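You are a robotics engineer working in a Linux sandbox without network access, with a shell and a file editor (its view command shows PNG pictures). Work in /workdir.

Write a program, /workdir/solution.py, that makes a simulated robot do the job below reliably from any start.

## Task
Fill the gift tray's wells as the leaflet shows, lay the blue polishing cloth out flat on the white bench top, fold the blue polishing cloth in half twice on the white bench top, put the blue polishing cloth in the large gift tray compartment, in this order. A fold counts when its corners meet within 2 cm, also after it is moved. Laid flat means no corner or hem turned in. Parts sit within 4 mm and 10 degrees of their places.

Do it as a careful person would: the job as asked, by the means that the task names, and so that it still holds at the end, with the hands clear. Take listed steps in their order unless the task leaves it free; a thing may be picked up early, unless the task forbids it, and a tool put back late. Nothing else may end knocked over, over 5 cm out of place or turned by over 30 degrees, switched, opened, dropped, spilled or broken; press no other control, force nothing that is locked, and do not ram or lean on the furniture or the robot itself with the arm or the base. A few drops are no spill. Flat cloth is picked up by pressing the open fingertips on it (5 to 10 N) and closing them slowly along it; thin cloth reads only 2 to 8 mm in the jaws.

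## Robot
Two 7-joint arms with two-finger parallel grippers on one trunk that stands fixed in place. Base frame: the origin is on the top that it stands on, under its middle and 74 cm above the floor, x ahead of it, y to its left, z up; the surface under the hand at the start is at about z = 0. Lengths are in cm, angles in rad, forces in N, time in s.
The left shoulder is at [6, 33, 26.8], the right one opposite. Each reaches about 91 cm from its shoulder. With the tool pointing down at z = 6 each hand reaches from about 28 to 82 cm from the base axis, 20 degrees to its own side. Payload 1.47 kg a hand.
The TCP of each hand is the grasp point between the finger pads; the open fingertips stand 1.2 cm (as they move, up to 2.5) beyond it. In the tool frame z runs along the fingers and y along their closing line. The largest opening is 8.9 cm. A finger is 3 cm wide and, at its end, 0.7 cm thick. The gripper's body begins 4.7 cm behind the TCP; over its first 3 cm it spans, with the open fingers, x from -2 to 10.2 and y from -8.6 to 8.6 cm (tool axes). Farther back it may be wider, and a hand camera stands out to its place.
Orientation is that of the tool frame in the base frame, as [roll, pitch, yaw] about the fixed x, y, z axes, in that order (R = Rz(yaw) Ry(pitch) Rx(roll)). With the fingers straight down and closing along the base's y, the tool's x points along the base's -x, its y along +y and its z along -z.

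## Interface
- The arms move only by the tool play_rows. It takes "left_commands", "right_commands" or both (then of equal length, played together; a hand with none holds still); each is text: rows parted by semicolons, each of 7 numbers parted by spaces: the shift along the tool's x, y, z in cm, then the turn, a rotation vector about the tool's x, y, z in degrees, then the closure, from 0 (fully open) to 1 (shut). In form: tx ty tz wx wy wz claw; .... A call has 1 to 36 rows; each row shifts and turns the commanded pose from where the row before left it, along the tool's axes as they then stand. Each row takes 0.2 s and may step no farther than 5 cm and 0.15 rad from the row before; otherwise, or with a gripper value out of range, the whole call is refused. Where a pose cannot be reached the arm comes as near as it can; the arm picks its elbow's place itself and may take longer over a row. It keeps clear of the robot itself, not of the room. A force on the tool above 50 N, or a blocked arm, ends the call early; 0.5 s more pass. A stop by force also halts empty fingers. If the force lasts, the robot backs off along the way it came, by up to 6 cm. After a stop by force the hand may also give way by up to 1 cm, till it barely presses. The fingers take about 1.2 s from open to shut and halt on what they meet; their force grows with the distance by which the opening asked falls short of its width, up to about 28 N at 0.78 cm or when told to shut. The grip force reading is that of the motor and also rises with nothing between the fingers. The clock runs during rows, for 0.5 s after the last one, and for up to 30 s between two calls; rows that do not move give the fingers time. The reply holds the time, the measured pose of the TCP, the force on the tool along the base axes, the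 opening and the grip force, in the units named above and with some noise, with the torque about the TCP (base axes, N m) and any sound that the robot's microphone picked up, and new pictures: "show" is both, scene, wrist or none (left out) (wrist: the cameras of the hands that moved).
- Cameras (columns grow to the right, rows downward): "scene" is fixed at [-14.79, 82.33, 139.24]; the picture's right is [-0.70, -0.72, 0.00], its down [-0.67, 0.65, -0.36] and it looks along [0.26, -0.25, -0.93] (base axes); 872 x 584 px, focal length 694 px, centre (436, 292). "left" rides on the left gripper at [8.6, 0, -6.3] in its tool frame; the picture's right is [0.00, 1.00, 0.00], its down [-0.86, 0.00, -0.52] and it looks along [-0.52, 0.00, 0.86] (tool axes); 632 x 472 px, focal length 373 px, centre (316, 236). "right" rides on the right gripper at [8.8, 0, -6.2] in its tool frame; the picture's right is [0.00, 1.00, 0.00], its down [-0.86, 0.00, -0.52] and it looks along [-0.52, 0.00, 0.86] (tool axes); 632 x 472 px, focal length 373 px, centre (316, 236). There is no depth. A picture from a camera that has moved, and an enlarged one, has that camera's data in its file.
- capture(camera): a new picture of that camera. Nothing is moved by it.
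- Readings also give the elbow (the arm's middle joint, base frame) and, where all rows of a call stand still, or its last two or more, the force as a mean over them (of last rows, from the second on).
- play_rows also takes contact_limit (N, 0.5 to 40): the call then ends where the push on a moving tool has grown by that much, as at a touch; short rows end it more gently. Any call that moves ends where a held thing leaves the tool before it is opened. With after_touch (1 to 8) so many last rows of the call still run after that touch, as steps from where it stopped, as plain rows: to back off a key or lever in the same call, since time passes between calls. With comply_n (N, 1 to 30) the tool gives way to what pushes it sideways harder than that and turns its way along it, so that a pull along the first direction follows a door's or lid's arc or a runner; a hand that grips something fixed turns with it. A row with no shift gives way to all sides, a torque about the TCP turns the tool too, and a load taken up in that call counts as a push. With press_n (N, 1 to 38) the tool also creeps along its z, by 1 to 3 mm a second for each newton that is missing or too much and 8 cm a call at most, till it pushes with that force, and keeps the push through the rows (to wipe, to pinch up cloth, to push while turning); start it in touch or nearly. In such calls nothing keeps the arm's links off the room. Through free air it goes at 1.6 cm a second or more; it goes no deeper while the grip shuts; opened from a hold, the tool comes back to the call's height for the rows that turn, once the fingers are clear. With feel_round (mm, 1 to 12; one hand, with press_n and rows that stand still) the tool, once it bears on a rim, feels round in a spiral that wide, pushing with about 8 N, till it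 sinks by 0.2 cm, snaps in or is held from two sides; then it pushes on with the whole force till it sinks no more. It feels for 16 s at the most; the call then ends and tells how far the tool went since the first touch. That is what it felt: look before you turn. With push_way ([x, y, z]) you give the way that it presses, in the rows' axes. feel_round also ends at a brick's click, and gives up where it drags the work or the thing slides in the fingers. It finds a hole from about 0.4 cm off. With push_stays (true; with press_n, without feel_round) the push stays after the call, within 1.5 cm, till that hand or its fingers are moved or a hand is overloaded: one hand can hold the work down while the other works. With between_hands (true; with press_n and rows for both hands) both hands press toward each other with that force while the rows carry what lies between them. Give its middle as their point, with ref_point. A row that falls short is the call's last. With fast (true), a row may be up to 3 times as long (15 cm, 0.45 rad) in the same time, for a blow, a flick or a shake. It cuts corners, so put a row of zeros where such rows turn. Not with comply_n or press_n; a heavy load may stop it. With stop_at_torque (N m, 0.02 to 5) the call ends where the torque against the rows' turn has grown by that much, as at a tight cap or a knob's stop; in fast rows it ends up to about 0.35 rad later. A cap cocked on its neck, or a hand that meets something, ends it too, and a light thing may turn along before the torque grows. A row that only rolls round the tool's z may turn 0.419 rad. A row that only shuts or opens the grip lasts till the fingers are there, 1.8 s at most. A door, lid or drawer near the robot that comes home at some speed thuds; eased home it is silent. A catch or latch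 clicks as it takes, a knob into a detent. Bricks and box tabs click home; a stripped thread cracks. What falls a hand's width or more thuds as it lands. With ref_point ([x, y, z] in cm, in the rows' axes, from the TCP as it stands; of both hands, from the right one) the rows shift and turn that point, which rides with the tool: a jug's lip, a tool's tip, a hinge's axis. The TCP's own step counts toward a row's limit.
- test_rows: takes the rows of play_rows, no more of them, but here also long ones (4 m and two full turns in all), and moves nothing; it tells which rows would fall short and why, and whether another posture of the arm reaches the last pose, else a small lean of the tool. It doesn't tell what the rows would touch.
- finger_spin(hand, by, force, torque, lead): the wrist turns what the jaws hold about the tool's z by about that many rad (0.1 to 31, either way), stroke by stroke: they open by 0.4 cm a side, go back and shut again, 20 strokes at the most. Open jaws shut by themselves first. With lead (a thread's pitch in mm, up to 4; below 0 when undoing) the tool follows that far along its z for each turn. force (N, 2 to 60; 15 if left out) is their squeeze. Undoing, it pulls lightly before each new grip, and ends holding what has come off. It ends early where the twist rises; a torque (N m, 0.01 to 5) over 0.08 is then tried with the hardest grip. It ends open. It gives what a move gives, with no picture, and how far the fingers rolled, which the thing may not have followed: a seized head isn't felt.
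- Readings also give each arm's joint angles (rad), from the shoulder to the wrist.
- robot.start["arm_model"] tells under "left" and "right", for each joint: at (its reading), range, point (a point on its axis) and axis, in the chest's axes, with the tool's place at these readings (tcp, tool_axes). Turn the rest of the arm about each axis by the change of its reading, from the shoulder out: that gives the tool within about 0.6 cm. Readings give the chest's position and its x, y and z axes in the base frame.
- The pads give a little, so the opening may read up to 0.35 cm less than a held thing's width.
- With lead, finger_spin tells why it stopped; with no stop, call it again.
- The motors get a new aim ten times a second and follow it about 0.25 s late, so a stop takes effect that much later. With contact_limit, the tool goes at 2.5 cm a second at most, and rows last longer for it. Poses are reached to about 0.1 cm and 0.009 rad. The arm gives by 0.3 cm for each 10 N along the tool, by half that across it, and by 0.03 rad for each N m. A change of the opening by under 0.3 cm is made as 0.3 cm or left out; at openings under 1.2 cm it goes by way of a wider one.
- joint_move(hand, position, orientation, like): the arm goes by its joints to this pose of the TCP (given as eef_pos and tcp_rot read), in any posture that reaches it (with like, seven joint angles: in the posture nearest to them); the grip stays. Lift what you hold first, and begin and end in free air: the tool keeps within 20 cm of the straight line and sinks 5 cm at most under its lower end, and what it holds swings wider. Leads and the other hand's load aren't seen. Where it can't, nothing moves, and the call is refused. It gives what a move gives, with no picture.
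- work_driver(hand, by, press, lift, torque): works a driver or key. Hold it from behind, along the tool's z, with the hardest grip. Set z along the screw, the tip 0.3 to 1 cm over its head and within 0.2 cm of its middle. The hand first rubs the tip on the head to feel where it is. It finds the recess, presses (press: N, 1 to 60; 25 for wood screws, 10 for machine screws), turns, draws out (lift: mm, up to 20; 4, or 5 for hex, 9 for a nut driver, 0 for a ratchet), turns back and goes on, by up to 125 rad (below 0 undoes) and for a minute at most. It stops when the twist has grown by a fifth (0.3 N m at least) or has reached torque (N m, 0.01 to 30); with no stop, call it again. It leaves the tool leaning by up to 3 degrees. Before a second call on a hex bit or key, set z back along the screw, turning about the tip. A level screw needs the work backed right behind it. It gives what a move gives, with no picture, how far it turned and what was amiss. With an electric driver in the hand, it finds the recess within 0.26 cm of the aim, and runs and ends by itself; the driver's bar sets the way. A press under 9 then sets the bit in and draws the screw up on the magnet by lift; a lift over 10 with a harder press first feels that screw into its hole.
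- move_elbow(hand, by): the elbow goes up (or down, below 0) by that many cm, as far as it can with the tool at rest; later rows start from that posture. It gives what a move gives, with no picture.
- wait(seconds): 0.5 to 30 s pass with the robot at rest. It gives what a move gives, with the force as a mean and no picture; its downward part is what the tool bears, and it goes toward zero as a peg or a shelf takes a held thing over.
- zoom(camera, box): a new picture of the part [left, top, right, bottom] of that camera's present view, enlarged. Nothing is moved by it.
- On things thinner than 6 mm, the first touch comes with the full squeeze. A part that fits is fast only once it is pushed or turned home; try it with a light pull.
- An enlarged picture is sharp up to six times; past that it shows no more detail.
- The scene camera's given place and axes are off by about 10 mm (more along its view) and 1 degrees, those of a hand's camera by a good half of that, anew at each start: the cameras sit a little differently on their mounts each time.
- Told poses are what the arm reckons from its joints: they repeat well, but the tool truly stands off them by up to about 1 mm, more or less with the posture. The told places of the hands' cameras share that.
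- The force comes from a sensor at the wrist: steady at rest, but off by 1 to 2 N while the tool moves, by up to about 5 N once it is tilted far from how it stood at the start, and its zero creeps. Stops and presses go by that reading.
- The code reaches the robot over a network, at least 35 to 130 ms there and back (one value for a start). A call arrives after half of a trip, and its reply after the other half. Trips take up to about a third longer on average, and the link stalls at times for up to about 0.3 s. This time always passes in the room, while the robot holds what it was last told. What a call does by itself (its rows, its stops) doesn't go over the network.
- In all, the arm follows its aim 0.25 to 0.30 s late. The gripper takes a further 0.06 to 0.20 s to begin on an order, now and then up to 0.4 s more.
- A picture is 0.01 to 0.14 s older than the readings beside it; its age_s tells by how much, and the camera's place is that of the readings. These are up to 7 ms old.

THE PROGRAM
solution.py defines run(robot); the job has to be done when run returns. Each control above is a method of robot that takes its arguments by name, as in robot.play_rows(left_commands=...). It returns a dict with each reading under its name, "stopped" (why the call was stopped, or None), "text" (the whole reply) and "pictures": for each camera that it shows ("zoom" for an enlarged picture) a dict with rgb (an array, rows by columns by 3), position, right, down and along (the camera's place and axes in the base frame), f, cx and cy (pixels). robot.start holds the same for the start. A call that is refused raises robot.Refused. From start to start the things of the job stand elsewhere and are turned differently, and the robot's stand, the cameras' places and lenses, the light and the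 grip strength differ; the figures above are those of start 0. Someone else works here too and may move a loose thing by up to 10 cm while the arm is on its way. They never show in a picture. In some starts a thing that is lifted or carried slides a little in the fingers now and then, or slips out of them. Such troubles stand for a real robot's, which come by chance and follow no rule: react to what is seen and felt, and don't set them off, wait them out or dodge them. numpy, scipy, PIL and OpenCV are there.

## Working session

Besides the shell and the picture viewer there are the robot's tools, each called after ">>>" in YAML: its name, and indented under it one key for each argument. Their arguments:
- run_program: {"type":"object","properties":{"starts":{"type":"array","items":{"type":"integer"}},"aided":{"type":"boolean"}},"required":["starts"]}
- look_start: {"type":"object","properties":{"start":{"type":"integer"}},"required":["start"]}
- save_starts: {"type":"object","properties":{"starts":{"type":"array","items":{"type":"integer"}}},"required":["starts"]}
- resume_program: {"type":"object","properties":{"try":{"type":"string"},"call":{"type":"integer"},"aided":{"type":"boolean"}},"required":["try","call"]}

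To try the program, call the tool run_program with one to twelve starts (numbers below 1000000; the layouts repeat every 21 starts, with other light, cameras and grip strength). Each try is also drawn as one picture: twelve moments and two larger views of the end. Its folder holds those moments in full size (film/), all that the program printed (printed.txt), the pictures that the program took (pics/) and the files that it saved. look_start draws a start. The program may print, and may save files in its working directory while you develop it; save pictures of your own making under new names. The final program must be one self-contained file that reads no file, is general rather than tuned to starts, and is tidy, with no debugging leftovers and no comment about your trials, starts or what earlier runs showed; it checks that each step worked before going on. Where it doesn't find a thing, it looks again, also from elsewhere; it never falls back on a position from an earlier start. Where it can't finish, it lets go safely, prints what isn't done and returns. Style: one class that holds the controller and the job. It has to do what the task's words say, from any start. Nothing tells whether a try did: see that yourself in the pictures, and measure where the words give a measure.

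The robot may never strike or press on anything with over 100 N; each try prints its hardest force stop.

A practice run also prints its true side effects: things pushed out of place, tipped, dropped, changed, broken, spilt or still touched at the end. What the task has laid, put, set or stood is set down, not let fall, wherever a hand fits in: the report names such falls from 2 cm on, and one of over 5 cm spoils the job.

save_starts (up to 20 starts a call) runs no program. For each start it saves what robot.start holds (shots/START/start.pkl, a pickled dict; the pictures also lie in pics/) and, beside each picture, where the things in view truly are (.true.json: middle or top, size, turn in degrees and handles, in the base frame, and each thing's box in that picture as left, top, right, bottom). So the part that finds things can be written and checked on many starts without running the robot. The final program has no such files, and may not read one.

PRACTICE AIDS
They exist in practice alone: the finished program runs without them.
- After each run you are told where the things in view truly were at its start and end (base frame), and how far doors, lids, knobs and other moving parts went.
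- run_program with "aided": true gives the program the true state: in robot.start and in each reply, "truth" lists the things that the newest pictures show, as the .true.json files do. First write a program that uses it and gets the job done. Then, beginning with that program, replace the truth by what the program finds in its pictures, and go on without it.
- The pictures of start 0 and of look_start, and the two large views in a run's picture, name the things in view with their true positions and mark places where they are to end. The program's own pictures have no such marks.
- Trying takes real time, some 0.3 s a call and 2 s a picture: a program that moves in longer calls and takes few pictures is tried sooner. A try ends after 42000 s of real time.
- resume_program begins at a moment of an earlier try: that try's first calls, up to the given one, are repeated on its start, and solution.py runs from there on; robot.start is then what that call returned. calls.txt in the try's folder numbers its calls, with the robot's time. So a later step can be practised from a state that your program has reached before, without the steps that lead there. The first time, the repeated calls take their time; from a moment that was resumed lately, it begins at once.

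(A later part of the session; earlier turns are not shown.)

View /workdir/tmp/a.png

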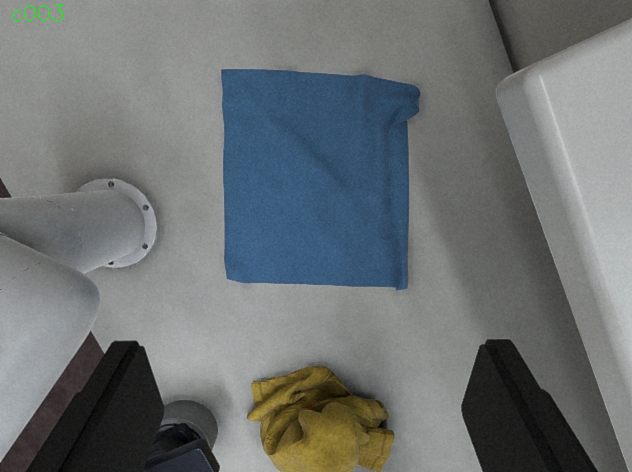

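```bash
cd /workdir && ls && ls dev src && wc -l src/* && cat src/00_head.py src/60_cloth.py
```

```text
__pycache__
dev
l.sh
mk.sh
montage.py
pics
runs
s.sh
shots
solution.py
src
src_077
src_078
start0
tab.py
tmp
v.sh
dev:
ba.py
base.py
bs.py
bw.py
cc.py
cf.py
chk.py
ck.py
cp.py
cr.py
crop.py
cv.py
cw.py
cx.py
dbg.py
e1.py
e10.py
e11.py
e12.py
e13.py
e14.py
e15.py
e16.py
e17.py
e18.py
e19.py
e2.py
e20.py
e21.py
e22.py
e23.py
e24.py
e25.py
e26.py
e27.py
e28.py
e29.py
e3.py
e30.py
e31.py
e32.py
e33.py
e34.py
e35.py
e36.py
e37.py
e38.py
e39.py
e4.py
e40.py
e41.py
e42.py
e5.py
e6.py
e7.py
e8.py
e9.py
ed.py
fake.py
fs.py
geo.py
o.py
off.py
ps.py
raw.py
reg.py
sh.py
st.py
state.py
su.py
tp.py

src:
00_head.py
10_geom.py
20_vis.py
30_core.py
40_look.py
50_parts.py
60_cloth.py
70_fold.py
80_job.py
   73 src/00_head.py
  120 src/10_geom.py
  263 src/20_vis.py
  193 src/30_core.py
   87 src/40_look.py
  212 src/50_parts.py
  253 src/60_cloth.py
  109 src/70_fold.py
   42 src/80_job.py
 1352 total
"""Pack a gift set: seat six parts in the tray, then spread, fold and stow the cloth.

Lengths are in cm and angles in degrees. A hand pose is the vector
[x, y, z, yaw, lean_x, lean_y]: yaw is the heading that the hand's camera looks along,
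and lean is the way and the angle by which the wrist leans from upright.
"""
from contextlib import suppress
from types import SimpleNamespace

import cv2
import numpy as np
from scipy.optimize import least_squares
from scipy.spatial.transform import Rotation

STEPS = ["filling the wells", "laying the cloth out flat", "folding it twice", "putting it in the large compartment"]

# The robot.
LEFT, RIGHT = "left", "right"
OTHER = {LEFT: RIGHT, RIGHT: LEFT}
SHOULDER = {LEFT: np.array([6.0, 33.0, 26.8]), RIGHT: np.array([6.0, -33.0, 26.8])}
LINKS = np.array([[0, 0, 0], [0, 0, 0], [0, 0, 29.3], [5.25, 0, 0], [-7.75, 0, 34.26], [0, 0, 0], [-7.6, 0, 9.7], [0, 0, 14.98]])
JOINT_SENSE = {LEFT: np.array([-1, 1, -1, 1, -1, 1, -1]), RIGHT: np.ones(7)}
JOINT_RANGE = np.array([[-3.0, -2.0, -3.0, 0.6, -3.0, -1.6, -2.9], [3.0, 2.0, 3.0, 3.15, 3.0, 3.0, 2.9]])
ARM_SPHERES = [  # link, centre in that link's frame, radius
    [3, 0, -2, 0, 7.5], [3, -7.75, -2, 1.3, 6.0], [3, -7.75, 0, 8.3, 5.2], [3, -7.75, 0, 12, 5.0],
    [4, 0, 0, -19, 5.0], [4, 0, -1, -16, 4.8], [4, 0, -2, -13, 4.8], [4, 0, -3.5, -10, 4.7], [4, 0, -5, -7, 4.6],
    [4, 0, -5, -3.5, 4.6], [4, 0, -5, 0, 4.6], [5, 0, 0, 0, 4.8], [5, -3.8, 0, 0, 4.6],
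    [7, 0, 0, -27, 4.4], [7, 0, 0, -23.5, 4.4], [7, 0, 0, -20, 4.4], [7, 0, 0, -16, 4.4],
    [7, 0, -2, -11, 4.0], [7, 0, 2, -11, 4.0], [7, 5.5, 0, -10, 1.5], [7, 8.7, 0, -6.3, 2.3], [7, 10, 0, -8.4, 2.4]]
OPEN = 8.9

# The fixed room: walls and the window sill that overhangs the bench.
BACK_WALL_X, SIDE_WALL_Y, FRONT_EDGE_X = 63.6, 103.0, -4.4
SILL = np.array([[42.0, -200.0, 36.3], [70.0, 29.7, 39.6]])

# The leaflet's dark drawings, as [leftward, up its slope] from the middle of its foot.
LEAFLET_SLOPE = np.array([0.454, 0.0, 0.891])
LEAFLET_DRAWINGS = np.array([[[11.5, 12.9], [4.4, 11.0], [8.5, 1.5], [15.8, 4.0]],
                             [[-6.8, 11.7], [-13.1, 11.7], [-13.1, 1.3], [-6.8, 1.3]],
                             [[14.3, 24.2], [8.7, 22.8], [12.2, 14.6], [17.8, 16.2]]])

# The tray, in its own frame: x points from the large compartment to the wells.
TRAY_HALF, TRAY_RIM, FOAM_TOP, TRAY_FLOOR = np.array([16.25, 10.0]), 2.2, 1.52, 0.45
COMPARTMENT = np.array([-6.25, 0.0])

# The leaflet's plan in the order of its steps: the part, its well's middle and half its width.
WELLS = [SimpleNamespace(kind=kind, xy=np.array(xy), half=half) for kind, xy, half in [
    ("brooch", (12.7, -6.4), 1.87), ("phial", (12.7, 0.0), 1.37), ("pot", (12.7, 6.4), 2.1),
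    ("thimble", (6.6, 0.0), 1.04), ("ring", (6.6, 6.4), 2.1), ("ring", (6.6, -6.4), 2.1)]]

# Each part's size, and the [z, radius] outlines of its coloured piece and of the rest, where that may bound the colour.
PARTS = {kind: SimpleNamespace(width=width, height=height, profile=profile, rest=rest) for kind, width, height, profile, rest in [
    ("brooch", 3.6, 2.5, [[2.38, 1.2], [2.53, 1.11]], None),
    ("phial", 2.6, 5.2, [[0.0, 1.05], [3.2, 1.27]], [[3.82, 0.92], [5.1, 0.95]]),
    ("pot", 4.0, 3.1, [[2.0, 1.87], [2.58, 1.95]], None),
    ("thimble", 2.0, 2.7, [[-0.2, 0.84], [2.3, 0.82]], None),
    ("ring", 4.0, 2.8, [[2.52, 2.01], [2.6, 2.01]], [[0.05, 2.0], [2.6, 2.01]])]}
GRASP_HEIGHT, CARRY_LIFT = 1.2, 4.6

# Where the hands wait and look from, and how far aside they go to look again.
HOME = {LEFT: np.array([32.0, 58.0, 24.0, -135.0, 0.0, 0.0]), RIGHT: np.array([27.0, -4.0, 26.0, -120.0, 0.0, 0.0])}
PARKED = np.array([30.0, -30.0, 24.0, -150.0, 0.0, 0.0])
SURVEY_POSES = [[22, 70, 32, 0, -22, 0], [32, 52, 34, -90, 0, -18], [20, 83, 34, -90, 0, -18]]
NUDGES = [(0.0, 0.0), (-5.0, -9.0), (6.0, -3.0)]

# The cloth is worked in the lane: the strip of bench, as [x, y, heading], that both hands reach.
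CLOTH_SIDE, OVERHANG = 28.7, 3.0
SPREAD_ROUNDS, CLOTH_TRIES = 16, 5
LANE = np.array([34.7, 25.0, -24.0])
SIDE = {LEFT: 1, RIGHT: -1}
EDGE_WAYS = (0, 90, -90, 180, 45, -45, 135, -135)
LOOKOUTS = {LEFT: [[32, 22, 44, -114, -9, -19], [41, 38, 44, -114, -7, -15], [24, 62, 40, -90, 0, -16], [8, 72, 40, -90, 0, 0]],
            RIGHT: [[29, 23, 28, -90, 0, -10], [29, 12, 26, -255, 0, 0]]}

    # ------------------------------------------------------------------ handling cloth

    def see_cloth(self, hand=LEFT, whole=True, first=()):
        """The cloth's shape, from as many views as it takes to see some or the whole of it."""
        known, cloth = 0, None
        self.go_home(hand)
        for view in self.look_from(hand, np.array([*first, *LOOKOUTS[hand]], float)):
            cells, places = cloth_cells(view)
            known = np.where(known == 0, np.sign(cells), known)
            mask = largest_patch(cv2.morphologyEx(np.uint8(known > 0), cv2.MORPH_OPEN, np.ones((3, 3))))
            unseen = (cv2.dilate(mask, np.ones((9, 9))) > 0) & cv2.erode(np.uint8(known == 0), np.ones((3, 3)))
            cloth = shape_of(mask, places) if mask.sum() > 3000 else None
            if cloth and not (whole and unseen.any()):
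                break
        self.go_home(hand)
        if cloth is None:
            raise RuntimeError("the cloth wasn't found")
        return cloth

    def tips(self, hand):
        """The hand's pose, with the place of its shut fingertips for that of the TCP."""
        pose = self.pose(hand)
        return np.r_[pose[:3] + fingertip(0.2) * axes_of(pose)[:, 2], pose[3:]]

    def steer(self, hands, waypoints, step=2.5, opening=None):
        """Lead the fingertips through waypoints (one per hand in each), turning and leaning the wrists as the room demands."""
        def rated(tips):
            poses = [[tip_pose(tip, max(tip[2], 0.1 + 0.025 * length(tip[4:])), tip[3], tip[4:], opening or self.width(hand))
                      for hand, tip in zip(hands, pair)] for pair in tips]
            paths = dict(zip(hands, self.steps([np.array([*map(self.pose, hands)]), *np.array(poses)], step).swapaxes(0, 1)))
            margins = self.margins(paths, opening)
            cost = (np.maximum(0.4 - margins, 0) ** 2).sum() + 0.01 * abs(tips - waypoints).sum()
            return SimpleNamespace(tips=tips, paths=paths, cost=cost, least=margins.min())

        best = rated(np.array(waypoints))
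        for _ in range(400):
            if best.least > 0:
                break
            tips = best.tips.copy()
            tips[self.random.integers(len(tips)), self.random.integers(len(hands)), 3:] += self.random.normal(0, [2, 4, 4])
            best = min(best, rated(tips), key=lambda option: option.cost)
        if best.least < -0.8:
            raise RuntimeError("no room to move the cloth")
        self.follow(best.paths, opening)

    def touch_down(self, tips, yaws, depth, opening, stroke, hover=4.5):
        """Set the fingertips on tips of the cloth, the inner finger this deep in, with room for an inward stroke."""
        ways = {}
        for hand, tip in tips.items():
            inward = toward(tip.inward)
            xy = tip.xy + (depth - opening / 2) * inward
            lows = [self.unwound(hand, tip_pose(xy, 0.9, tip.inward + turn, width=opening)) for turn in (-90, 90, -100, -110, -70)]
            plans = [[tip_pose(xy, hover, low[3], low[4:] + lean, opening), low, shifted(low, stroke * inward, -0.7)]
                     for low in lows for lean in [(0, 0), (-12, 0), (-22, 4), (9, -5)]]
            costs = [abs(wrap(low[3] - yaws[hand])) / 30 + abs(wrap(low[3] - tip.inward, 90)) / 10 for _, low, _ in plans]
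            ways[hand] = self.best_way(hand, plans, opening, costs=np.array(costs), least=-0.7)[:2]
            self.travel(hand, ways[hand][0], opening)
        self.play({hand: np.linspace(*way, int(1.6 * hover))[1:] for hand, way in ways.items()}, contact_limit=4)
        self.play({hand: np.linspace(way[1], shifted(way[1], z=-1.5), 6) for hand, way in ways.items()}, contact_limit=3)

    def pinch(self, spots, opening, sweep):
        """Press on the bench and close the fingers slowly, moving inward by this share of what they close."""
        openings = np.r_[[opening] * 3, np.arange(opening, 1.1, -0.4), 0, 0, 0]
        sweeps = sweep * (opening - np.r_[opening, openings[:-1]])
        self.play({hand: [shifted(self.pose(hand), by * toward(spot.inward)) for by in sweeps] for hand, spot in spots.items()},
                  openings, press_n=8)
        return self.holds_cloth(spots)

    def bite(self, tips, yaws, depth=3.3, hover=4.5):
        """Pinch up the very edge of the cloth: the outer finger sweeps it against the inner.

        Tells whether all hands hold some; if not, all let go again.
        """
        opening = depth + 1.3
        self.touch_down(tips, yaws, depth, opening, opening / 2, hover)
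        if self.pinch(tips, opening, 0.5):
            return True
        self.lay_edge({hand: tip.inward + 180 for hand, tip in tips.items()})
        return False

    def holds_cloth(self, hands):
        return min(map(self.width, hands)) > 0.08

    def lift_off(self, hands):
        """Raise the fingers, leaning the wrists homeward and so away from the sill."""
        starts = {hand: self.tips(hand) for hand in hands}
        self.steer(hands, [[pose_at(start, max(z, start[2]), start[3], start[4:] + lean * unit(HOME[hand][:2] - start[:2]))
                            for hand, start in starts.items()] for z, lean in [(1.5, 0), (2.5, 10), (5.0, 18)]])

    def lay_edge(self, outwards):
        """Let go of the tips and nudge them over outward, then stroke out the crease that the pinch has left."""
        starts = {hand: self.tips(hand) for hand in outwards}
        self.play({hand: [self.pose(hand)] * 2 for hand in outwards}, 4.0)
        self.steer(outwards, [[pose_at(starts[hand][:2] + out * toward(way), z, starts[hand][3]) for hand, way in outwards.items()]
                              for out, z in [(2.5, 1.3), (2.5, 2.0), (-1.5, 2.0)]], 0.8)
        self.stroke({hand: SimpleNamespace(xy=starts[hand][:2] + 3.8 * toward(way), inward=way + 180) for hand, way in outwards.items()})
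        self.lift_off(outwards)

    def stroke(self, tips, depth=6.0):
        """Hold the cloth down with the inner finger while the outer one, opening, skims over the tip."""
        openings = np.r_[[1.3] * 5, np.arange(1.3, depth + 0.5, 0.4), [depth + 0.5] * 3]
        asides, paths = np.array([0, 3, -3, 6, -6]), {}
        for hand, tip in tips.items():
            inward, yaw = toward(tip.inward), self.pose(hand)[3]
            ways = [[tip_pose(tip.xy + (depth - opening / 2) * inward, z, yaw + wrap(tip.inward + 90 - yaw, 180),
                              turned([np.degrees(0.25 / (opening + 0.7)), aside], tip.inward), opening)
                     for z, opening in [(1.6, 1.3), (0.75, 1.3), *((0.35, opening) for opening in openings)]] for aside in asides]
            paths[hand] = self.best_way(hand, ways, 4.0, costs=0.5 * abs(asides), least=-0.7)
        self.follow({hand: [*np.linspace(self.pose(hand), path[0], 6), *np.linspace(*path[:2], 4)] for hand, path in paths.items()}, 1.3)
        self.play({hand: path[2:] for hand, path in paths.items()}, openings, press_n=4)

    def release(self, hands):
        self.play({hand: [self.pose(hand)] for hand in hands}, 4.5)
        self.lift_off(hands)

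    # ------------------------------------------------------------------ spreading the cloth

    @staticmethod
    def abreast(along, z, apart, yaws, splay=0.0, back=0.0):
        """Fingertip poses side by side in the lane, with yaws counted from it and the wrists leaning apart and back."""
        middle = min(0.0, 12 - apart / 2) * (along > 0)
        return [pose_at(in_lane(along, middle + side * apart / 2), z, LANE[2] + yaw, turned([-back, side * splay], LANE[2]))
                for side, yaw in zip(SIDE.values(), yaws)]

    def hands_apart(self):
        return length(self.tips(LEFT)[:3] - self.tips(RIGHT)[:3])

    def hang(self, yaws, most):
        """Lift the cloth over the near end of the lane and draw it taut, this far at most. Gives its width there."""
        apart = np.clip(self.hands_apart() - 3, 17.0, 20.0)
        lift = [[raised(self.tips(hand), 3.0) for hand in SIDE], self.abreast(-7, 14, apart, yaws, 20)]
        self.steer(SIDE, lift * (self.tips(LEFT)[2] < 14).item() + [self.abreast(-16, 29, apart, yaws, 30)])
        for hand in SIDE:
            if abs(self.now[hand + "_joint angles"][2]) > 0.9:
                self.now.update(self.robot.move_elbow(hand=hand, by=30))
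        way, gains = toward(LANE[2] + 90), np.arange(0.0, (most - apart) / 2, 0.2)
        taut = self.play({hand: [shifted(self.pose(hand), SIDE[hand] * gain * way) for gain in gains] for hand in SIDE}, contact_limit=2.0)
        if not self.holds_cloth(SIDE):
            raise RuntimeError("the cloth slipped out of the fingers")
        return self.hands_apart() - 1.0 * taut

    def draw_out(self, cloth):
        """Let the cloth hang from one tip and lay it out lengthwise, so that a corner trails behind."""
        tips = [tip_of(cloth, cloth.outline @ toward(angle)) for angle in range(0, 360, 30)]
        tips.sort(key=lambda tip: max(0, abs(length(tip.xy - SHOULDER[LEFT][:2]) - 33) - 9) - length(tip.xy - cloth.middle) + self.random.normal())
        self.travel(RIGHT, PARKED)
        for tip in tips:
            with suppress(RuntimeError):
                self.bite({LEFT: tip}, {LEFT: -120}, hover=7.5)
                break
        if self.opening[LEFT] > 0:
            raise RuntimeError("the cloth couldn't be pinched")
        yaw = LANE[2] - 70
        self.steer([LEFT], [[raised(self.tips(LEFT), 9)], [pose_at((31, 37), 42, yaw)], [pose_at((32, 5), 42, yaw)]], 3.5)
        self.steer([LEFT], [[pose_at((33, y), z, yaw)] for y, z in [(9, 36), (42, 4), (48, 1)]])

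    def take_trailing_corner(self, hand, yaw, depths, reach):
        for depth in depths:
            cloth = self.see_cloth(hand, whole=False)
            if self.bite({hand: tip_of(cloth, reach(cloth.outline))}, {hand: yaw}, depth, 6.0):
                return
        raise RuntimeError("a corner of the cloth couldn't be pinched")

    def lay_by_hem(self, hanging=(-90, -90), landing=(-45, -135)):
        """With two neighbouring corners in hand, let the cloth hang and lay it down the lane."""
        apart = self.hang(hanging, 26.0)
        way = [(-14, 26, 0, 30), (-9, 22, 0, 30), (0, 12, 0.25, 25), (7, 5, 0.7, 12), (10.8, 2, 1, 0)]
        self.steer(SIDE, [self.abreast(along, z, apart - share, np.add(hanging, share * np.subtract(landing, hanging)), splay)
                          for along, z, share, splay in way])
        self.lay_edge({hand: LANE[2] + yaw + 90 for hand, yaw in zip(SIDE, landing)})

    def open_out(self, cloth):
        """Find two neighbouring corners by letting the cloth hang, and lay it out from them.

        Hung from any point, its lowest point is a corner; hung from both, it is a neighbour of that corner.
        """
        self.draw_out(cloth)
        self.take_trailing_corner(RIGHT, -170, (3.5, 4.2, 4.9), lambda outline: length(outline - self.tips(LEFT)[:2]))
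        yaws = (-70, -120)
        apart = self.hang(yaws, 29.0)
        self.steer(SIDE, [self.abreast(along, z, apart, yaws, splay, back)
                          for along, z, splay, back in [(-15, 20, 25, 0), (1, 7, 10, 10), (14, 1, 0, 20)]])
        self.release([LEFT])
        self.take_trailing_corner(LEFT, LANE[2] - 90, (3.3, 3.8, 4.4), lambda outline: -outline @ toward(LANE[2]))
        self.lay_by_hem((-90, -180), (-45, -180))

    def stand_back(self):
        """Lay any cloth that is held down the lane, and go home."""
        holding = [hand for hand in SIDE if self.opening[hand] == 0]
        if any(self.tips(hand)[2] > 4 for hand in holding):
            ends = dict(zip(SIDE, self.abreast(9, 2, np.clip(self.hands_apart() - 2, 17, 24), (-70, -130))))
            self.steer(holding, [[ends[hand] for hand in holding]])
        if holding:
            self.release(holding)
        for hand in (RIGHT, LEFT):
            self.go_home(hand)

    def lay_again(self, cloth):
        """Take the two near corners, which trailed last time, and lay the cloth out from them."""
        corners = dict(zip(SIDE, corners_of(cloth)[:1:-1]))
        if self.bite(corners, {hand: LANE[2] - 90 - 45 * SIDE[hand] for hand in SIDE}):
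            self.lay_by_hem()

    def smooth(self, flaw):
        """Stroke out a turned-in edge, coming in low from the middle of the lane so as to pass under the sill."""
        hand = RIGHT if max(flaw.xy + 4 * toward(flaw.inward)) < 30 else LEFT
        hub, start, end = in_lane(-1.5), *(flaw.xy + inside * toward(flaw.inward) for inside in (7.7, 3.9))
        yaws = [self.unwound(hand, pose_at(start, 0, flaw.inward + turn))[3] for turn in (-90, 90)]
        above = self.best_way(hand, [[tip_pose(xy, z, yaw) for xy, z in [(hub, 4), (hub, 2), (start, 1), (end, 0)]] for yaw in yaws], 1.3)[0]
        self.travel(hand, above, 1.3)
        way = [[pose_at(hub, 2.4, above[3])], [pose_at(start, 1.6, above[3])]]
        self.steer([hand], way)
        try:
            self.stroke({hand: flaw}, 8.3)
            self.move(hand, raised(self.pose(hand), 4.1))
        finally:
            self.steer([hand], way[::-1], opening=1.3)
            self.lift_off([hand])

    def smooth_out(self, cloth):
        """Go round the opened cloth, stroking each turned-in hem and corner for as long as that helps. Gives its new shape."""
        for turn in EDGE_WAYS:
            before = np.inf
            while cloth.area > 0.8 * CLOTH_SIDE ** 2:
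                flaws = flaws_of(cloth, turn)
                lack = sum(flaw.lack for flaw in flaws)
                if not 0 < lack < 0.85 * before:
                    break
                for flaw in flaws[:2]:
                    with suppress(RuntimeError):
                        self.smooth(flaw)
                    self.stand_back()
                before, cloth = lack, self.see_cloth()
        return cloth

    def spread_cloth(self):
        """Work the cloth until it lies flat in the lane, and give its frame."""
        layings = 0
        for tolerance in np.linspace(0.9, 1.4, SPREAD_ROUNDS):
            self.stand_back()
            cloth = self.smooth_out(self.see_cloth())
            frame, corners = frame_of(cloth), corners_of(cloth)
            lack = max([frame.stray - 0.3, *(flaw.lack for turn in EDGE_WAYS for flaw in flaws_of(cloth, turn))])
            if lack < tolerance and frame.skew < 2.2 and length(frame.middle - LANE[:2]) < 5.0:
                return frame
            opened = cloth.area > 0.49 * CLOTH_SIDE ** 2 and length(corners[2].xy - corners[3].xy) > 18
            layings = layings + 1 if opened and layings < (6 if lack < 3 else 3) else 0
            try:
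                (self.lay_again if layings else self.open_out)(cloth)
            except RuntimeError:
                layings *= 3
        raise RuntimeError("the cloth couldn't be laid flat")
```

```bash
cd /workdir && cat src/70_fold.py src/80_job.py && cat dev/e41.py dev/e39.py dev/e42.py mk.sh
```

```text
    # ------------------------------------------------------------------ folding and stowing the cloth

    def fold_lengthwise(self, frame):
        """Pinch up the cloth along its middle so that it hangs double, and draw it down with its hems trailing."""
        way = heading([1, -1, -1, 1] @ frame.corners) - 90
        spots = {hand: SimpleNamespace(xy=frame.middle + turned([0, 11.5 * side], way), inward=way) for hand, side in SIDE.items()}
        self.touch_down(spots, dict.fromkeys(SIDE, way - 90), 2.0, 4.0, 0.0)
        if not self.pinch(spots, 4.0, 0.0):
            raise RuntimeError("the cloth's middle couldn't be pinched")
        self.steer(SIDE, [[raised(self.tips(hand), 3.0) for hand in SIDE], self.abreast(4, 10, 23, (-90, -90), 5)], 1.8)
        arc = [(8, 14, 8, 10), (7, 13, 8, 10), (3, 11, 8, 10), (-1.5, 7.5, 10, 15), (-5, 3.5, 15, 17), (-7, 1.2, 15, 20)]
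        self.steer(SIDE, [self.abreast(along, z, 23, (-90, -90), splay, back) for along, z, splay, back in arc], 1.5)
        self.slip_off(SIDE, -toward(LANE[2]), 1.0)

    def slide(self, *places):
        """Press on the folded cloth and slide it through places of [x, y, heading of its leading side]."""
        def pressing(x, y, lead):
            lean = np.interp(length([x, y] - SHOULDER[LEFT][:2]), [15, 28], [25, 0])
            return tip_pose((x, y), 0.3 + 1.5 * np.sin(np.radians(lean)), lead - 270, lean * toward(lead - 90), 5.0)

        flat = self.steps([pose_at(place, 0, place[2]) for place in [*places[:1] * 4, *places]], 2.0, 5.0)
        path = np.array([pressing(*pose[[0, 1, 3]]) for pose in flat])
        if self.margin({LEFT: path}, 5.0) < -0.7:
            raise RuntimeError("no room to slide the cloth")
        self.travel(LEFT, shifted(path[0], z=2.0), 5.0)
        self.lower(LEFT, path[0][2] - 0.6, 3, 0.25)
        self.play({LEFT: shifted(path, z=self.pose(LEFT)[2] - path[0][2])}, press_n=7)
        self.play({LEFT: [shifted(self.pose(LEFT), z=z) for z in (0.7, 1.5, 1.5, 1.5)]})
        self.lift_off([LEFT])

    def see_folded(self, folds, about, xy=None):
        """The frame of the cloth, which should lie folded so many times, lengthwise along about this heading."""
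        frame = frame_of(self.see_cloth(first=[] if xy is None else [pose_at(np.add(xy, [0, 7]), 32, -90, (0, -10))]), about)
        if frame.stray > 2.5 or abs(frame.sides - CLOTH_SIDE / np.array([2, folds, 2, folds])).max() > 2.5:
            raise RuntimeError("the cloth isn't folded neatly")
        return frame

    def slide_to_edge(self, frame):
        """Slide the folded cloth between the arm's foot and the tray, till its frame's near side overhangs the bench.

        Gives the middles of that side and of the opposite one.
        """
        foot = SHOULDER[LEFT][1] + 6.3
        y = min(foot + 11.0, (foot + min(self.on_tray([-16.25, -10.0])[1], self.on_tray([-5.0, -10.0])[1])) / 2)
        size = frame.sides[1::2].mean()
        for tried in range(6):
            far, way = frame.corners[:2].mean(0), toward(frame.heading)
            spot, goal = np.r_[far - (size - 7) * way, frame.heading + 180], [FRONT_EDGE_X - OVERHANG + 7, y, 180]
            if (abs(spot - goal) < np.array([0.5, 1.5, 5]) * (1 + tried / 4)).all():
                return far - size * way, far
            places = [[31, 38, 95], [22, y - 6, 140], [17, y - 2, 165], [13, y, 180]] if spot[0] > 27 else [goal]
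            self.slide(spot, *places)
            frame = self.see_folded(round(CLOTH_SIDE / size), 0, (places[-1][0] + size / 2 - 4, y))
        raise RuntimeError("the cloth couldn't be slid to the edge")

    def take_overhang(self, y):
        """Grip the overhanging cloth by its faces."""
        def beside(out, z, lean):
            return tip_pose((FRONT_EDGE_X - out, y), z, -90, (-lean, 0))

        self.travel(LEFT, beside(7.5, 8, 60), 6.0)
        self.move(LEFT, beside(7.5, 1.0, 78))
        self.play({LEFT: self.steps([self.pose(LEFT), beside(0.7, 0.1, 78)], 1.0)}, contact_limit=4)
        self.grip(LEFT, 0.0, 6)
        self.grip(LEFT, 0.0, 2)
        if not self.holds_cloth([LEFT]):
            self.move(LEFT, beside(7.5, 1.0, 78), beside(7.5, 8, 60), opening=6.0)
            raise RuntimeError("the overhanging cloth couldn't be gripped")

    def fold_across(self, near, far):
        """Lay the doubled cloth's overhanging end on its other end."""
        self.take_overhang(near[1])
        start = self.tips(LEFT)[:2]
        change = far + (start - near) * [-1, 1] - [SAG2, 0] - start
        arc = [(0.06, 3.5, -60), (0.24, 8, -35), (0.5, 9.5, -5), (0.76, 7.5, 20), (0.94, 3.8, 38), (1, 1.6, 45)]
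        self.steer([LEFT], [[pose_at(start + share * change, z, -90, (lean, 1.5 * z - 2))] for share, z, lean in arc], 1.8)
        self.slip_off([LEFT], toward(0), 1.0)
        self.pat(far + [[-1.8, 0], [-1.8, 5.2]])

    def slip_off(self, hands, out, rise):
        """Open the leaning hands a little, and draw their lower fingers out from under the cloth."""
        ways = []
        for pose in map(self.pose, hands):
            across = axes_of(pose)[:, 1]
            freed = pose + np.r_[0.9 * np.sign(across[2]) * across, 0, 0, 0]
            ways.append([pose, pose, freed, freed, shifted(freed, 3.2 * out, rise), shifted(freed, 4.2 * out, 5.5)])
        self.follow(dict(zip(hands, self.steps(np.swapaxes(ways, 0, 1), 0.7).swapaxes(0, 1))), 1.8)

    def pat(self, places):
        """Press the folded cloth's layers together at these places."""
        for xy in places:
            above = tip_pose(xy, 5.0, -90)
            self.travel(LEFT, above, 1.3)
            self.lower(LEFT, above[2] - 4.7, 3, 0.3)
            self.move(LEFT, above)

    def lay_in_tray(self, near):
        """Lift the cloth by its overhanging back, and draw it down into the compartment with its edges trailing."""
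        self.take_overhang(near[1])
        self.move(LEFT, tip_pose((-3, near[1]), 6, -90, (-55, 0)), tip_pose((2, near[1] + 3), 14, -90, (-20, 14)),
                  pose_at((7, 62), 21, -90), step=2.5)
        middle, out = self.on_tray(COMPARTMENT), toward(self.tray[2] + 180)
        arc = [(-8, 18.5, 0), (-8.5, 13.5, 0), (-5, 12.3, 5), (-1, 11, 20), (3, 8, 35), (5.4, 4.5, 38), (6, 2, 38)]
        way = [tip_pose(middle + along * out, z, self.tray[2] - 90, lean * out) for along, z, lean in arc]
        self.move(LEFT, way[0])
        self.move(LEFT, *way[1:], step=1.5)
        self.slip_off([LEFT], out, 3.0)
        self.pat(self.on_tray(COMPARTMENT + [[-6.3, -4], [-6.3, 4], [4, 5.2]]))

    # ------------------------------------------------------------------ the job

    def pack_cloth(self):
        """One go at the cloth's three steps, each checked by eye."""
        self.done = 1
        frame = self.spread_cloth()
        self.done = 2
        self.fold_lengthwise(frame)
        self.stand_back()
        near, far = self.slide_to_edge(self.see_folded(1, LANE[2] - 90))
        self.fold_across(near, far)
        frame = self.see_folded(2, 0, far - [5, 0])
        self.done = 3
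        self.lay_in_tray(self.slide_to_edge(frame)[0])
        frame = self.see_folded(2, self.tray[2], self.on_tray(COMPARTMENT))
        if length(frame.middle - self.on_tray(COMPARTMENT)) > 3.5:
            raise RuntimeError("the cloth doesn't lie within the compartment")
        self.done = 4

    def work(self):
        self.find_bearings()
        self.fill_wells()
        self.go_home(LEFT)
        del self.clutter["cloth"]
        for _ in range(CLOTH_TRIES - 1):
            with suppress(RuntimeError):
                return self.pack_cloth()
        self.pack_cloth()

    def run(self):
        """Do the job; where it can't be finished, let go safely and tell what isn't done."""
        try:
            self.work()
        except (RuntimeError, self.robot.Refused) as trouble:
            print(f"Stopped, because {trouble}. Not done: {'; '.join(STEPS[self.done:])}.")
            with suppress(RuntimeError, self.robot.Refused):
                self.stand_back()


def run(robot):
    GiftPacker(robot).run()
@guarded
def run(robot):
    s, j = resume(robot)
    j.stand_back(); c = j.see_cloth(); f = frame_of(c)
    for flaw in sorted(flaws_of(c, 0), key=lambda f: f.xy[1]): j.smooth(flaw)
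    f = frame_of(j.see_cloth())
    def corner(i):
        C = s.cloth(); return C[length(C[:, :2]-f.corners[i]).argmin()]
    for i, inside, secs in [(0, 1.2, 1), (0, 1.2, 30), (1, 1.2, 1), (1, 2.5, 30)]:
        way = f.heading + (45, -45)[i]; xy = corner(i)[:2] - inside*toward(way); yaw = way - 90
        hub = in_lane(-1.5); j.travel(LEFT, tip_pose(hub, 4, yaw), 1.3)
        W = [[pose_at(hub, 2.4, yaw)], [pose_at(xy-4*toward(way), 1.2, yaw)], [pose_at(xy, 0.8, yaw)]]
        j.steer([LEFT], W, 1.0)
        j.play({LEFT: [j.pose(LEFT)]*10}, press_n=9); j.rest(secs); s.capture(camera='left'); s.cloth()
        j.play({LEFT: [raised(j.pose(LEFT), 4.1)]*3}); j.steer([LEFT], W[1::-1]); j.lift_off([LEFT])
        f = frame_of(j.see_cloth())
SAG2=0.3; SPREAD_ROUNDS=12; CLOTH_TRIES=1
_fw = GiftPacker.fill_wells
GiftPacker.fill_wells = lambda j: (_fw(j), LOG('FILLED', j.filled))
_fl = GiftPacker.fold_lengthwise
GiftPacker.fold_lengthwise = lambda j, f: (short(j, f), _fl(j, f))
@guarded
def run(robot):
    s, j = begin(robot); j.clutter = {}
    trace('hang', 'bite'); watch('fold_lengthwise>steer', 'fold_across>slip_off', 'fold_across>steer', 'lay_in_tray>move')
    j.work(); print('DONE')
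SAG2=0.3; SPREAD_ROUNDS=5
_fl = GiftPacker.fold_lengthwise
GiftPacker.fold_lengthwise = lambda j, f: (short(j, f), _fl(j, f))
@guarded
def run(robot):
    s, j = resume(robot); watch('fold_lengthwise>steer', 'fold_across>slip_off', 'fold_across>steer', 'lay_in_tray>move')
    j.pack_cloth(); print('DONE')
cat src/[0-8]*.py dev/dbg.py "$@" > solution.py; python3 -m py_compile solution.py
```

```bash
cd /workdir && cat src/10_geom.py src/30_core.py
```

```text
def unit(v):
    v = np.asarray(v, float)
    return v / np.maximum(np.linalg.norm(v, axis=-1, keepdims=True), 1e-9)


def length(v):
    return np.linalg.norm(v, axis=-1)


def heading(v):
    v = np.asarray(v, float)
    return np.degrees(np.arctan2(v[..., 1], v[..., 0]))


def toward(angle):
    return np.stack([np.cos(np.radians(angle)), np.sin(np.radians(angle))], -1)


def wrap(angle, period=360.0):
    return (angle + period / 2) % period - period / 2


def turned(points, angle):
    return np.asarray(points, float) @ np.array([toward(angle), toward(angle + 90)])


def pose_at(xy, z, yaw, lean=(0.0, 0.0)):
    return np.array([xy[0], xy[1], z, yaw, lean[0], lean[1]], float)


def raised(pose, z):
    return pose_at(pose, z, pose[3], pose[4:])


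def axes_of(poses):
    """The tool's axes (as columns) for one pose or an array of them."""
    poses = np.asarray(poses, float)
    zero = np.zeros_like(poses[..., 0])
    lean = Rotation.from_rotvec(np.stack([-poses[..., 5], poses[..., 4], zero], -1), degrees=True)
    spin = Rotation.from_rotvec(np.stack([zero, zero, poses[..., 3]], -1), degrees=True)
    return (lean * spin).as_matrix() * [-1.0, 1.0, -1.0]


def pose_of(position, axes):
    up = -axes[:, 2]
    lean = unit(up[:2]) * np.degrees(np.arctan2(length(up[:2]), up[2]))
    spin = axes_of(pose_at(position, 0, 0, lean)).T @ axes
    return pose_at(position, position[2], -heading(spin[:, 0]), lean)


def fingertip(width):
    """How far the fingertips stand beyond the TCP at this opening."""
    return np.sqrt(5.5 ** 2 - (width / 2 - 0.8) ** 2) - 2.94


def tip_pose(xy, z, yaw, lean=(0.0, 0.0), width=0.2):
    """The pose that has the middle of the fingertips at this place."""
    pose = pose_at(xy, z, yaw, lean)
    pose[:3] -= fingertip(width) * axes_of(pose)[:, 2]
    return pose


def shifted(pose, xy=(0.0, 0.0), z=0.0):
    return pose + pose_at(xy, z, 0.0)


def box_distance(points, low, high):
    """Signed distance to an axis-parallel box."""
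    beyond = np.maximum(np.asarray(low) - points, points - np.asarray(high))
    return length(np.maximum(beyond, 0)) + np.minimum(beyond.max(-1), 0)


def link_frames(hand, joints):
    """The origin and the axes of each link and, last, of the tool."""
    origin, frame = SHOULDER[hand], np.eye(3)
    origins, frames = [], []
    for index, (offset, angle) in enumerate(zip(LINKS, np.r_[joints * JOINT_SENSE[hand], np.pi])):
        c, s = np.cos(angle), np.sin(angle)
        origin = origin + frame @ offset
        frame = frame @ ([[c, 0, s], [0, 1, 0], [-s, 0, c]] if index in (1, 3, 5) else [[c, -s, 0], [s, c, 0], [0, 0, 1]])
        origins.append(origin)
        frames.append(frame)
    return np.array(origins), np.array(frames)


def sweep(hand, joints, poses, width, load):
    """Foresee the arm on its way through the poses, turning its joints as little as it can.

    Gives the spheres that cover it at each pose, and how much room its joints have left.
    """
    tip, half = fingertip(width), width / 2
    spheres = ARM_SPHERES + load
    for side in (-1, 1):
        spheres += [[7, x, side * (half + 0.3), tip - 0.5, 0.5] for x in (-1.1, 0, 1.1)]
        spheres += [[7, x, side * (half + 0.5), tip - 2.2, 0.8] for x in (-0.8, 0.8)]
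        spheres += [[7, 0, side * (half + 0.9), tip - 4.4, 1.6], [7, 0, side * (half + 2.2), tip - 7, 2.0]]
    spheres = np.array(spheres) * [1, 1, JOINT_SENSE[hand][0], 1, 1]
    link = spheres[:, 0].astype(int)
    joints = np.array(joints)
    origins, frames = link_frames(hand, joints)
    centres, room = [], []
    for pose, axes in zip(poses, axes_of(poses)):
        for _ in range(4):
            hinges = frames[range(7), :, [2, 1, 2, 1, 2, 1, 2]] * JOINT_SENSE[hand][:, None]
            jacobian = np.c_[np.cross(hinges, origins[7] - origins[:7]), 20 * hinges].T
            error = np.r_[pose[:3] - origins[7], 10 * np.cross(frames[7].T, axes.T).sum(0)]
            joints += jacobian.T @ np.linalg.solve(jacobian @ jacobian.T + 0.5 * np.eye(6), error)
            origins, frames = link_frames(hand, joints)
            short = length(pose[:3] - origins[7])
            if short < 0.2:
                break
        centres.append(origins[link] + np.einsum("nij,nj->ni", frames[link], spheres[:, 1:4]))
        room.append(-short if short > 0.5 else 12 * min(*(joints - JOINT_RANGE[0]), *(JOINT_RANGE[1] - joints)))
    return SimpleNamespace(centres=np.array(centres), radii=spheres[:, 4], room=np.array(room), joints=joints)


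def in_lane(along, across=0.0):
    return LANE[:2] + turned([along, across], LANE[2])


class GiftPacker:
    """The two-arm controller and the job. A step that can't go on raises RuntimeError."""

    def __init__(self, robot):
        self.robot = robot
        self.now = dict(robot.start)
        self.opening = {hand: self.now[hand + "_width"] for hand in SHOULDER}
        self.mount = {hand: np.zeros(7) for hand in SHOULDER}
        self.load = {hand: [] for hand in SHOULDER}
        self.white = {}
        self.tray = None
        self.leaflet = None
        self.clutter = {}
        self.loose = []
        self.filled = set()
        self.done = 0
        self.random = np.random.default_rng(0)

    # ------------------------------------------------------------------ motion

    def pose(self, hand):
        """The measured pose, its yaw counted the way the last joint is wound."""
        axes = Rotation.from_euler("xyz", self.now[hand + "_tcp_rot"]).as_matrix()
        pose = pose_of(self.now[hand + "_eef_pos"], axes)
        spin = np.degrees(self.now[hand + "_joint angles"][6]) * (1 if hand == LEFT else -1)
        near = heading(pose[:2] - SHOULDER[hand][:2]) - 180 + spin
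        pose[3] = near + wrap(pose[3] - near)
        return pose

    def width(self, hand):
        return self.now[hand + "_width"]

    @staticmethod
    def unwound(hand, pose):
        """The same pose with the yaw that lies within the last joint's range."""
        middle = heading(pose[:2] - SHOULDER[hand][:2]) - 180
        return pose_at(pose, pose[2], middle + wrap(pose[3] - middle), pose[4:])

    @staticmethod
    def steps(waypoints, step=4.0, turn=7.5):
        """Poses along straight legs, the first left out. A waypoint may hold a pose per hand."""
        poses = []
        for a, b in zip(waypoints, waypoints[1:]):
            change = np.asarray(b) - a
            count = max(1, np.ceil(length(change[..., :3]).max() / step), np.ceil(length(change[..., 3:]).max() / turn))
            poses.extend(np.linspace(a, b, int(count) + 1)[1:])
        return np.array(poses)

    def room_distance(self, points):
        """Distance from points to the furniture, the robot's columns and the things on the bench."""
        flat = points[..., :2]
        gaps = [BACK_WALL_X - points[..., 0], SIDE_WALL_Y - points[..., 1], box_distance(points, *SILL) - 0.5,
                length(flat) - 4.5]
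        girth = np.interp(points[..., 2], [2, 4, 7, 15], [6.8, 5.8, 5.8, 7.3])
        gaps += [np.maximum(length(flat - shoulder[:2]) - girth, points[..., 2] - 30) for shoulder in SHOULDER.values()]
        if self.leaflet is not None:
            local = turned(flat - self.leaflet[:2], -self.leaflet[2])
            face = 0.454 * points[..., 2] - 0.891 * local[..., 0]
            beyond = np.stack([face, abs(local[..., 1]) - 21.0, points[..., 2] - 26.5], -1)
            gaps.append(box_distance(beyond, -1e3, 0) - 0.3)
        return np.min(gaps, 0)

    def clutter_distance(self, points, ignore=()):
        """Distance from points to the tray and to the loose things, each a set of upright cylinders."""
        gaps = [np.full(points.shape[:-1], 99.0)]
        if self.tray is not None and "tray" not in ignore:
            local = np.dstack([turned(points[..., :2] - self.tray[:2], -self.tray[2]), points[..., 2]])
            gaps.append(box_distance(local, [*-TRAY_HALF, -9], [*TRAY_HALF, TRAY_RIM]))
        upright = [(part.kind, part.xy, part.floor) for part in self.loose if "parts" not in ignore]
        upright += [(WELLS[index].kind, self.on_tray(WELLS[index].xy), TRAY_FLOOR) for index in self.filled]
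        cylinders = [[*xy, PARTS[kind].width * (0.62 if kind == "brooch" else 0.5), floor + PARTS[kind].height]
                     for kind, xy, floor in upright]
        cylinders += [row for name, rows in self.clutter.items() if name not in ignore for row in rows]
        if cylinders:
            x, y, radius, height = np.transpose(cylinders)
            low = points[..., 2] < height.max() + 8
            near = points[low][:, None]
            distance = np.maximum(length(near[..., :2] - np.c_[x, y]) - radius, near[..., 2] - height)
            gaps[0][low] = distance.min(1)
        return np.min(gaps, 0)

    def on_tray(self, local):
        return self.tray[:2] + turned(local, self.tray[2])

    def margins(self, paths, width=None, ignore=()):
        """The room that the arms have at each pose of their paths; below zero it can't be taken."""
        arms = {hand: sweep(hand, self.now[hand + "_joint angles"], paths.get(hand, [self.pose(hand)]),
                            width if width and hand in paths else self.width(hand), self.load[hand]) for hand in SHOULDER}
        left, right = arms.values()
        apart = length(left.centres[:, :, None] - right.centres[:, None]) - left.radii[:, None] - right.radii
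        gaps = [apart.min((1, 2))]
        for arm in map(arms.get, paths):
            distance = np.minimum(self.room_distance(arm.centres), self.clutter_distance(arm.centres, ignore))
            sill = (box_distance(arm.centres, *SILL) - arm.radii - 0.5).min(1)
            gaps += [arm.room, (distance - arm.radii).min(1), 3 * sill]
        return np.min(gaps, 0)

    def margin(self, ways, width=None, ignore=()):
        """The least room along each hand's waypoints, not counting the way to the first."""
        waypoints = np.stack(list(ways.values()), 1)
        lead = self.steps([np.array([self.pose(hand) for hand in ways]), waypoints[0]], 8.0, 25.0)
        poses = np.array([*lead, *self.steps(waypoints, 1.5)])
        return self.margins(dict(zip(ways, poses.swapaxes(0, 1))), width, ignore)[len(lead) - 1:].min()

    def play(self, paths, openings=None, **options):
        """Run the hands through equally many poses. Tells whether the rows were stopped."""
        rows = {}
        for hand, poses in paths.items():
            poses = np.vstack([self.pose(hand), poses])
            axes = axes_of(poses)
            shifts = np.einsum("nij,ni->nj", axes[:-1], np.diff(poses[:, :3], axis=0))
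            turns = Rotation.from_matrix(axes[:-1].transpose(0, 2, 1) @ axes[1:]).as_rotvec(degrees=True)
            asked = np.broadcast_to(self.opening[hand] if openings is None else openings, len(shifts))
            self.opening[hand] = asked[-1]
            table = np.c_[shifts, turns, np.clip(1 - asked / OPEN, 0, 1)]
            rows[hand + "_commands"] = [" ".join(f"{value:.4f}" for value in row) for row in table]
        for first in range(0, len(shifts), 36):
            commands = {key: ";".join(lines[first:first + 36]) for key, lines in rows.items()}
            self.now.update(self.robot.play_rows(**commands, **options))
            if self.now["stopped"]:
                return True
        return False

    def follow(self, paths, openings=None):
        """Play paths that should meet nothing, and check that the hands arrived."""
        if self.play(paths, openings):
            raise RuntimeError(self.now["stopped"])
        for hand, poses in paths.items():
            if length(self.pose(hand)[:3] - poses[-1][:3]) > 1.5:
                raise RuntimeError(f"the {hand} hand fell short of its goal")

    def move(self, hand, *waypoints, step=3.0, opening=None):
        self.follow({hand: self.steps([self.pose(hand), *waypoints], step)}, opening)

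    def grip(self, hand, opening, rows=1, **options):
        openings = np.linspace(self.opening[hand], opening, rows + 1)[1:]
        self.play({hand: np.tile(self.pose(hand), (rows, 1))}, openings, **options)

    def rest(self, seconds=0.5):
        self.now.update(self.robot.wait(seconds=seconds))

    def route(self, hand, goal, width, ignore=()):
        """Waypoints through free air: the plainest way if it is clear, else one bent until it is."""
        start, base = self.pose(hand), SHOULDER[hand][:2]

        def rated(vias):
            margins = self.margins({hand: self.steps([start, start, *vias, goal], 1.5)}, width, ignore)
            ramp = 0.12 * np.arange(len(margins)) - 0.4
            wanted = np.minimum(1.2, np.minimum(margins[0] + ramp, max(margins[-1], 0.3) + ramp[::-1]))
            return SimpleNamespace(vias=vias, lack=(np.maximum(wanted - margins, 0) ** 2).sum(),
                                   passable=margins.min() > min(-0.3, margins[0] - 0.2, max(margins[-1], -0.7) - 0.1))

        bearing = (heading(start[:2] - base) + heading(goal[:2] - base)) / 2
        hub = base + 29.0 * toward(bearing) if hand == LEFT else [28.0, (start[1] + goal[1]) / 2]
        aside = turned(unit(goal[:2] - start[:2]), 90)
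        plain = [[]] + [[shifted((start + goal) / 2, by * aside)] for by in (5, -5, 10, -10)]
        for z in sorted({max(start[2], goal[2], floor) for floor in (0.0, 14.0, 22.0, 30.0)}):
            plain += [[raised(start, z), raised(goal, z)],
                      [raised(start, z), pose_at(hub, z, (start[3] + goal[3]) / 2), raised(goal, z)]]
        plain += [[raised(start, max(start[2], 12)), pose_at(hub, 18, (start[3] + goal[3]) / 2), raised(goal, max(goal[2], 12))]]
        best = None
        for option in map(rated, plain):
            if best is None or option.lack < best.lack:
                best = option
            if best.lack < 0.05:
                break
        for _ in range(400):
            if best.lack < 0.05:
                break
            vias = np.array(best.vias) if len(best.vias) else np.linspace(start, goal, 5)[1:-1]
            vias[self.random.integers(len(vias))] += self.random.normal(0, [2, 2, 2.5, 10, 6, 6]) * self.random.uniform(0.3, 1.5)
            vias[:, 2] = np.maximum(vias[:, 2], min(start[2], goal[2]))
            best = min(best, rated(vias), key=lambda option: option.lack)
        if not best.passable:
            raise RuntimeError(f"no clear way for the {hand} hand")
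        return [*best.vias, goal]

    def travel(self, hand, goal, opening=None, ignore=(), step=4.5):
        way = self.route(hand, goal, self.width(hand) if opening is None else opening, ignore)
        self.move(hand, *way, step=step, opening=opening)

    def go_home(self, hand):
        """Go to the waiting place and there undo the twist that the upper arm has gathered."""
        home = HOME[hand]
        if length(self.pose(hand) - home) > 1.5:
            self.travel(hand, home)
        if abs(self.now[hand + "_joint angles"][2]) > 0.2:
            joints = [np.radians(heading(home[:2] - SHOULDER[hand][:2])) * JOINT_SENSE[hand][0], -0.3, 0.0, 2.3, 0.0, 1.1, 0.0]
            self.now.update(self.robot.joint_move(
                hand=hand, position=home[:3].tolist(), orientation=Rotation.from_matrix(axes_of(home)).as_euler("xyz").tolist(),
                like=sweep(hand, joints, np.tile(home, (3, 1)), OPEN, []).joints.tolist()))
```

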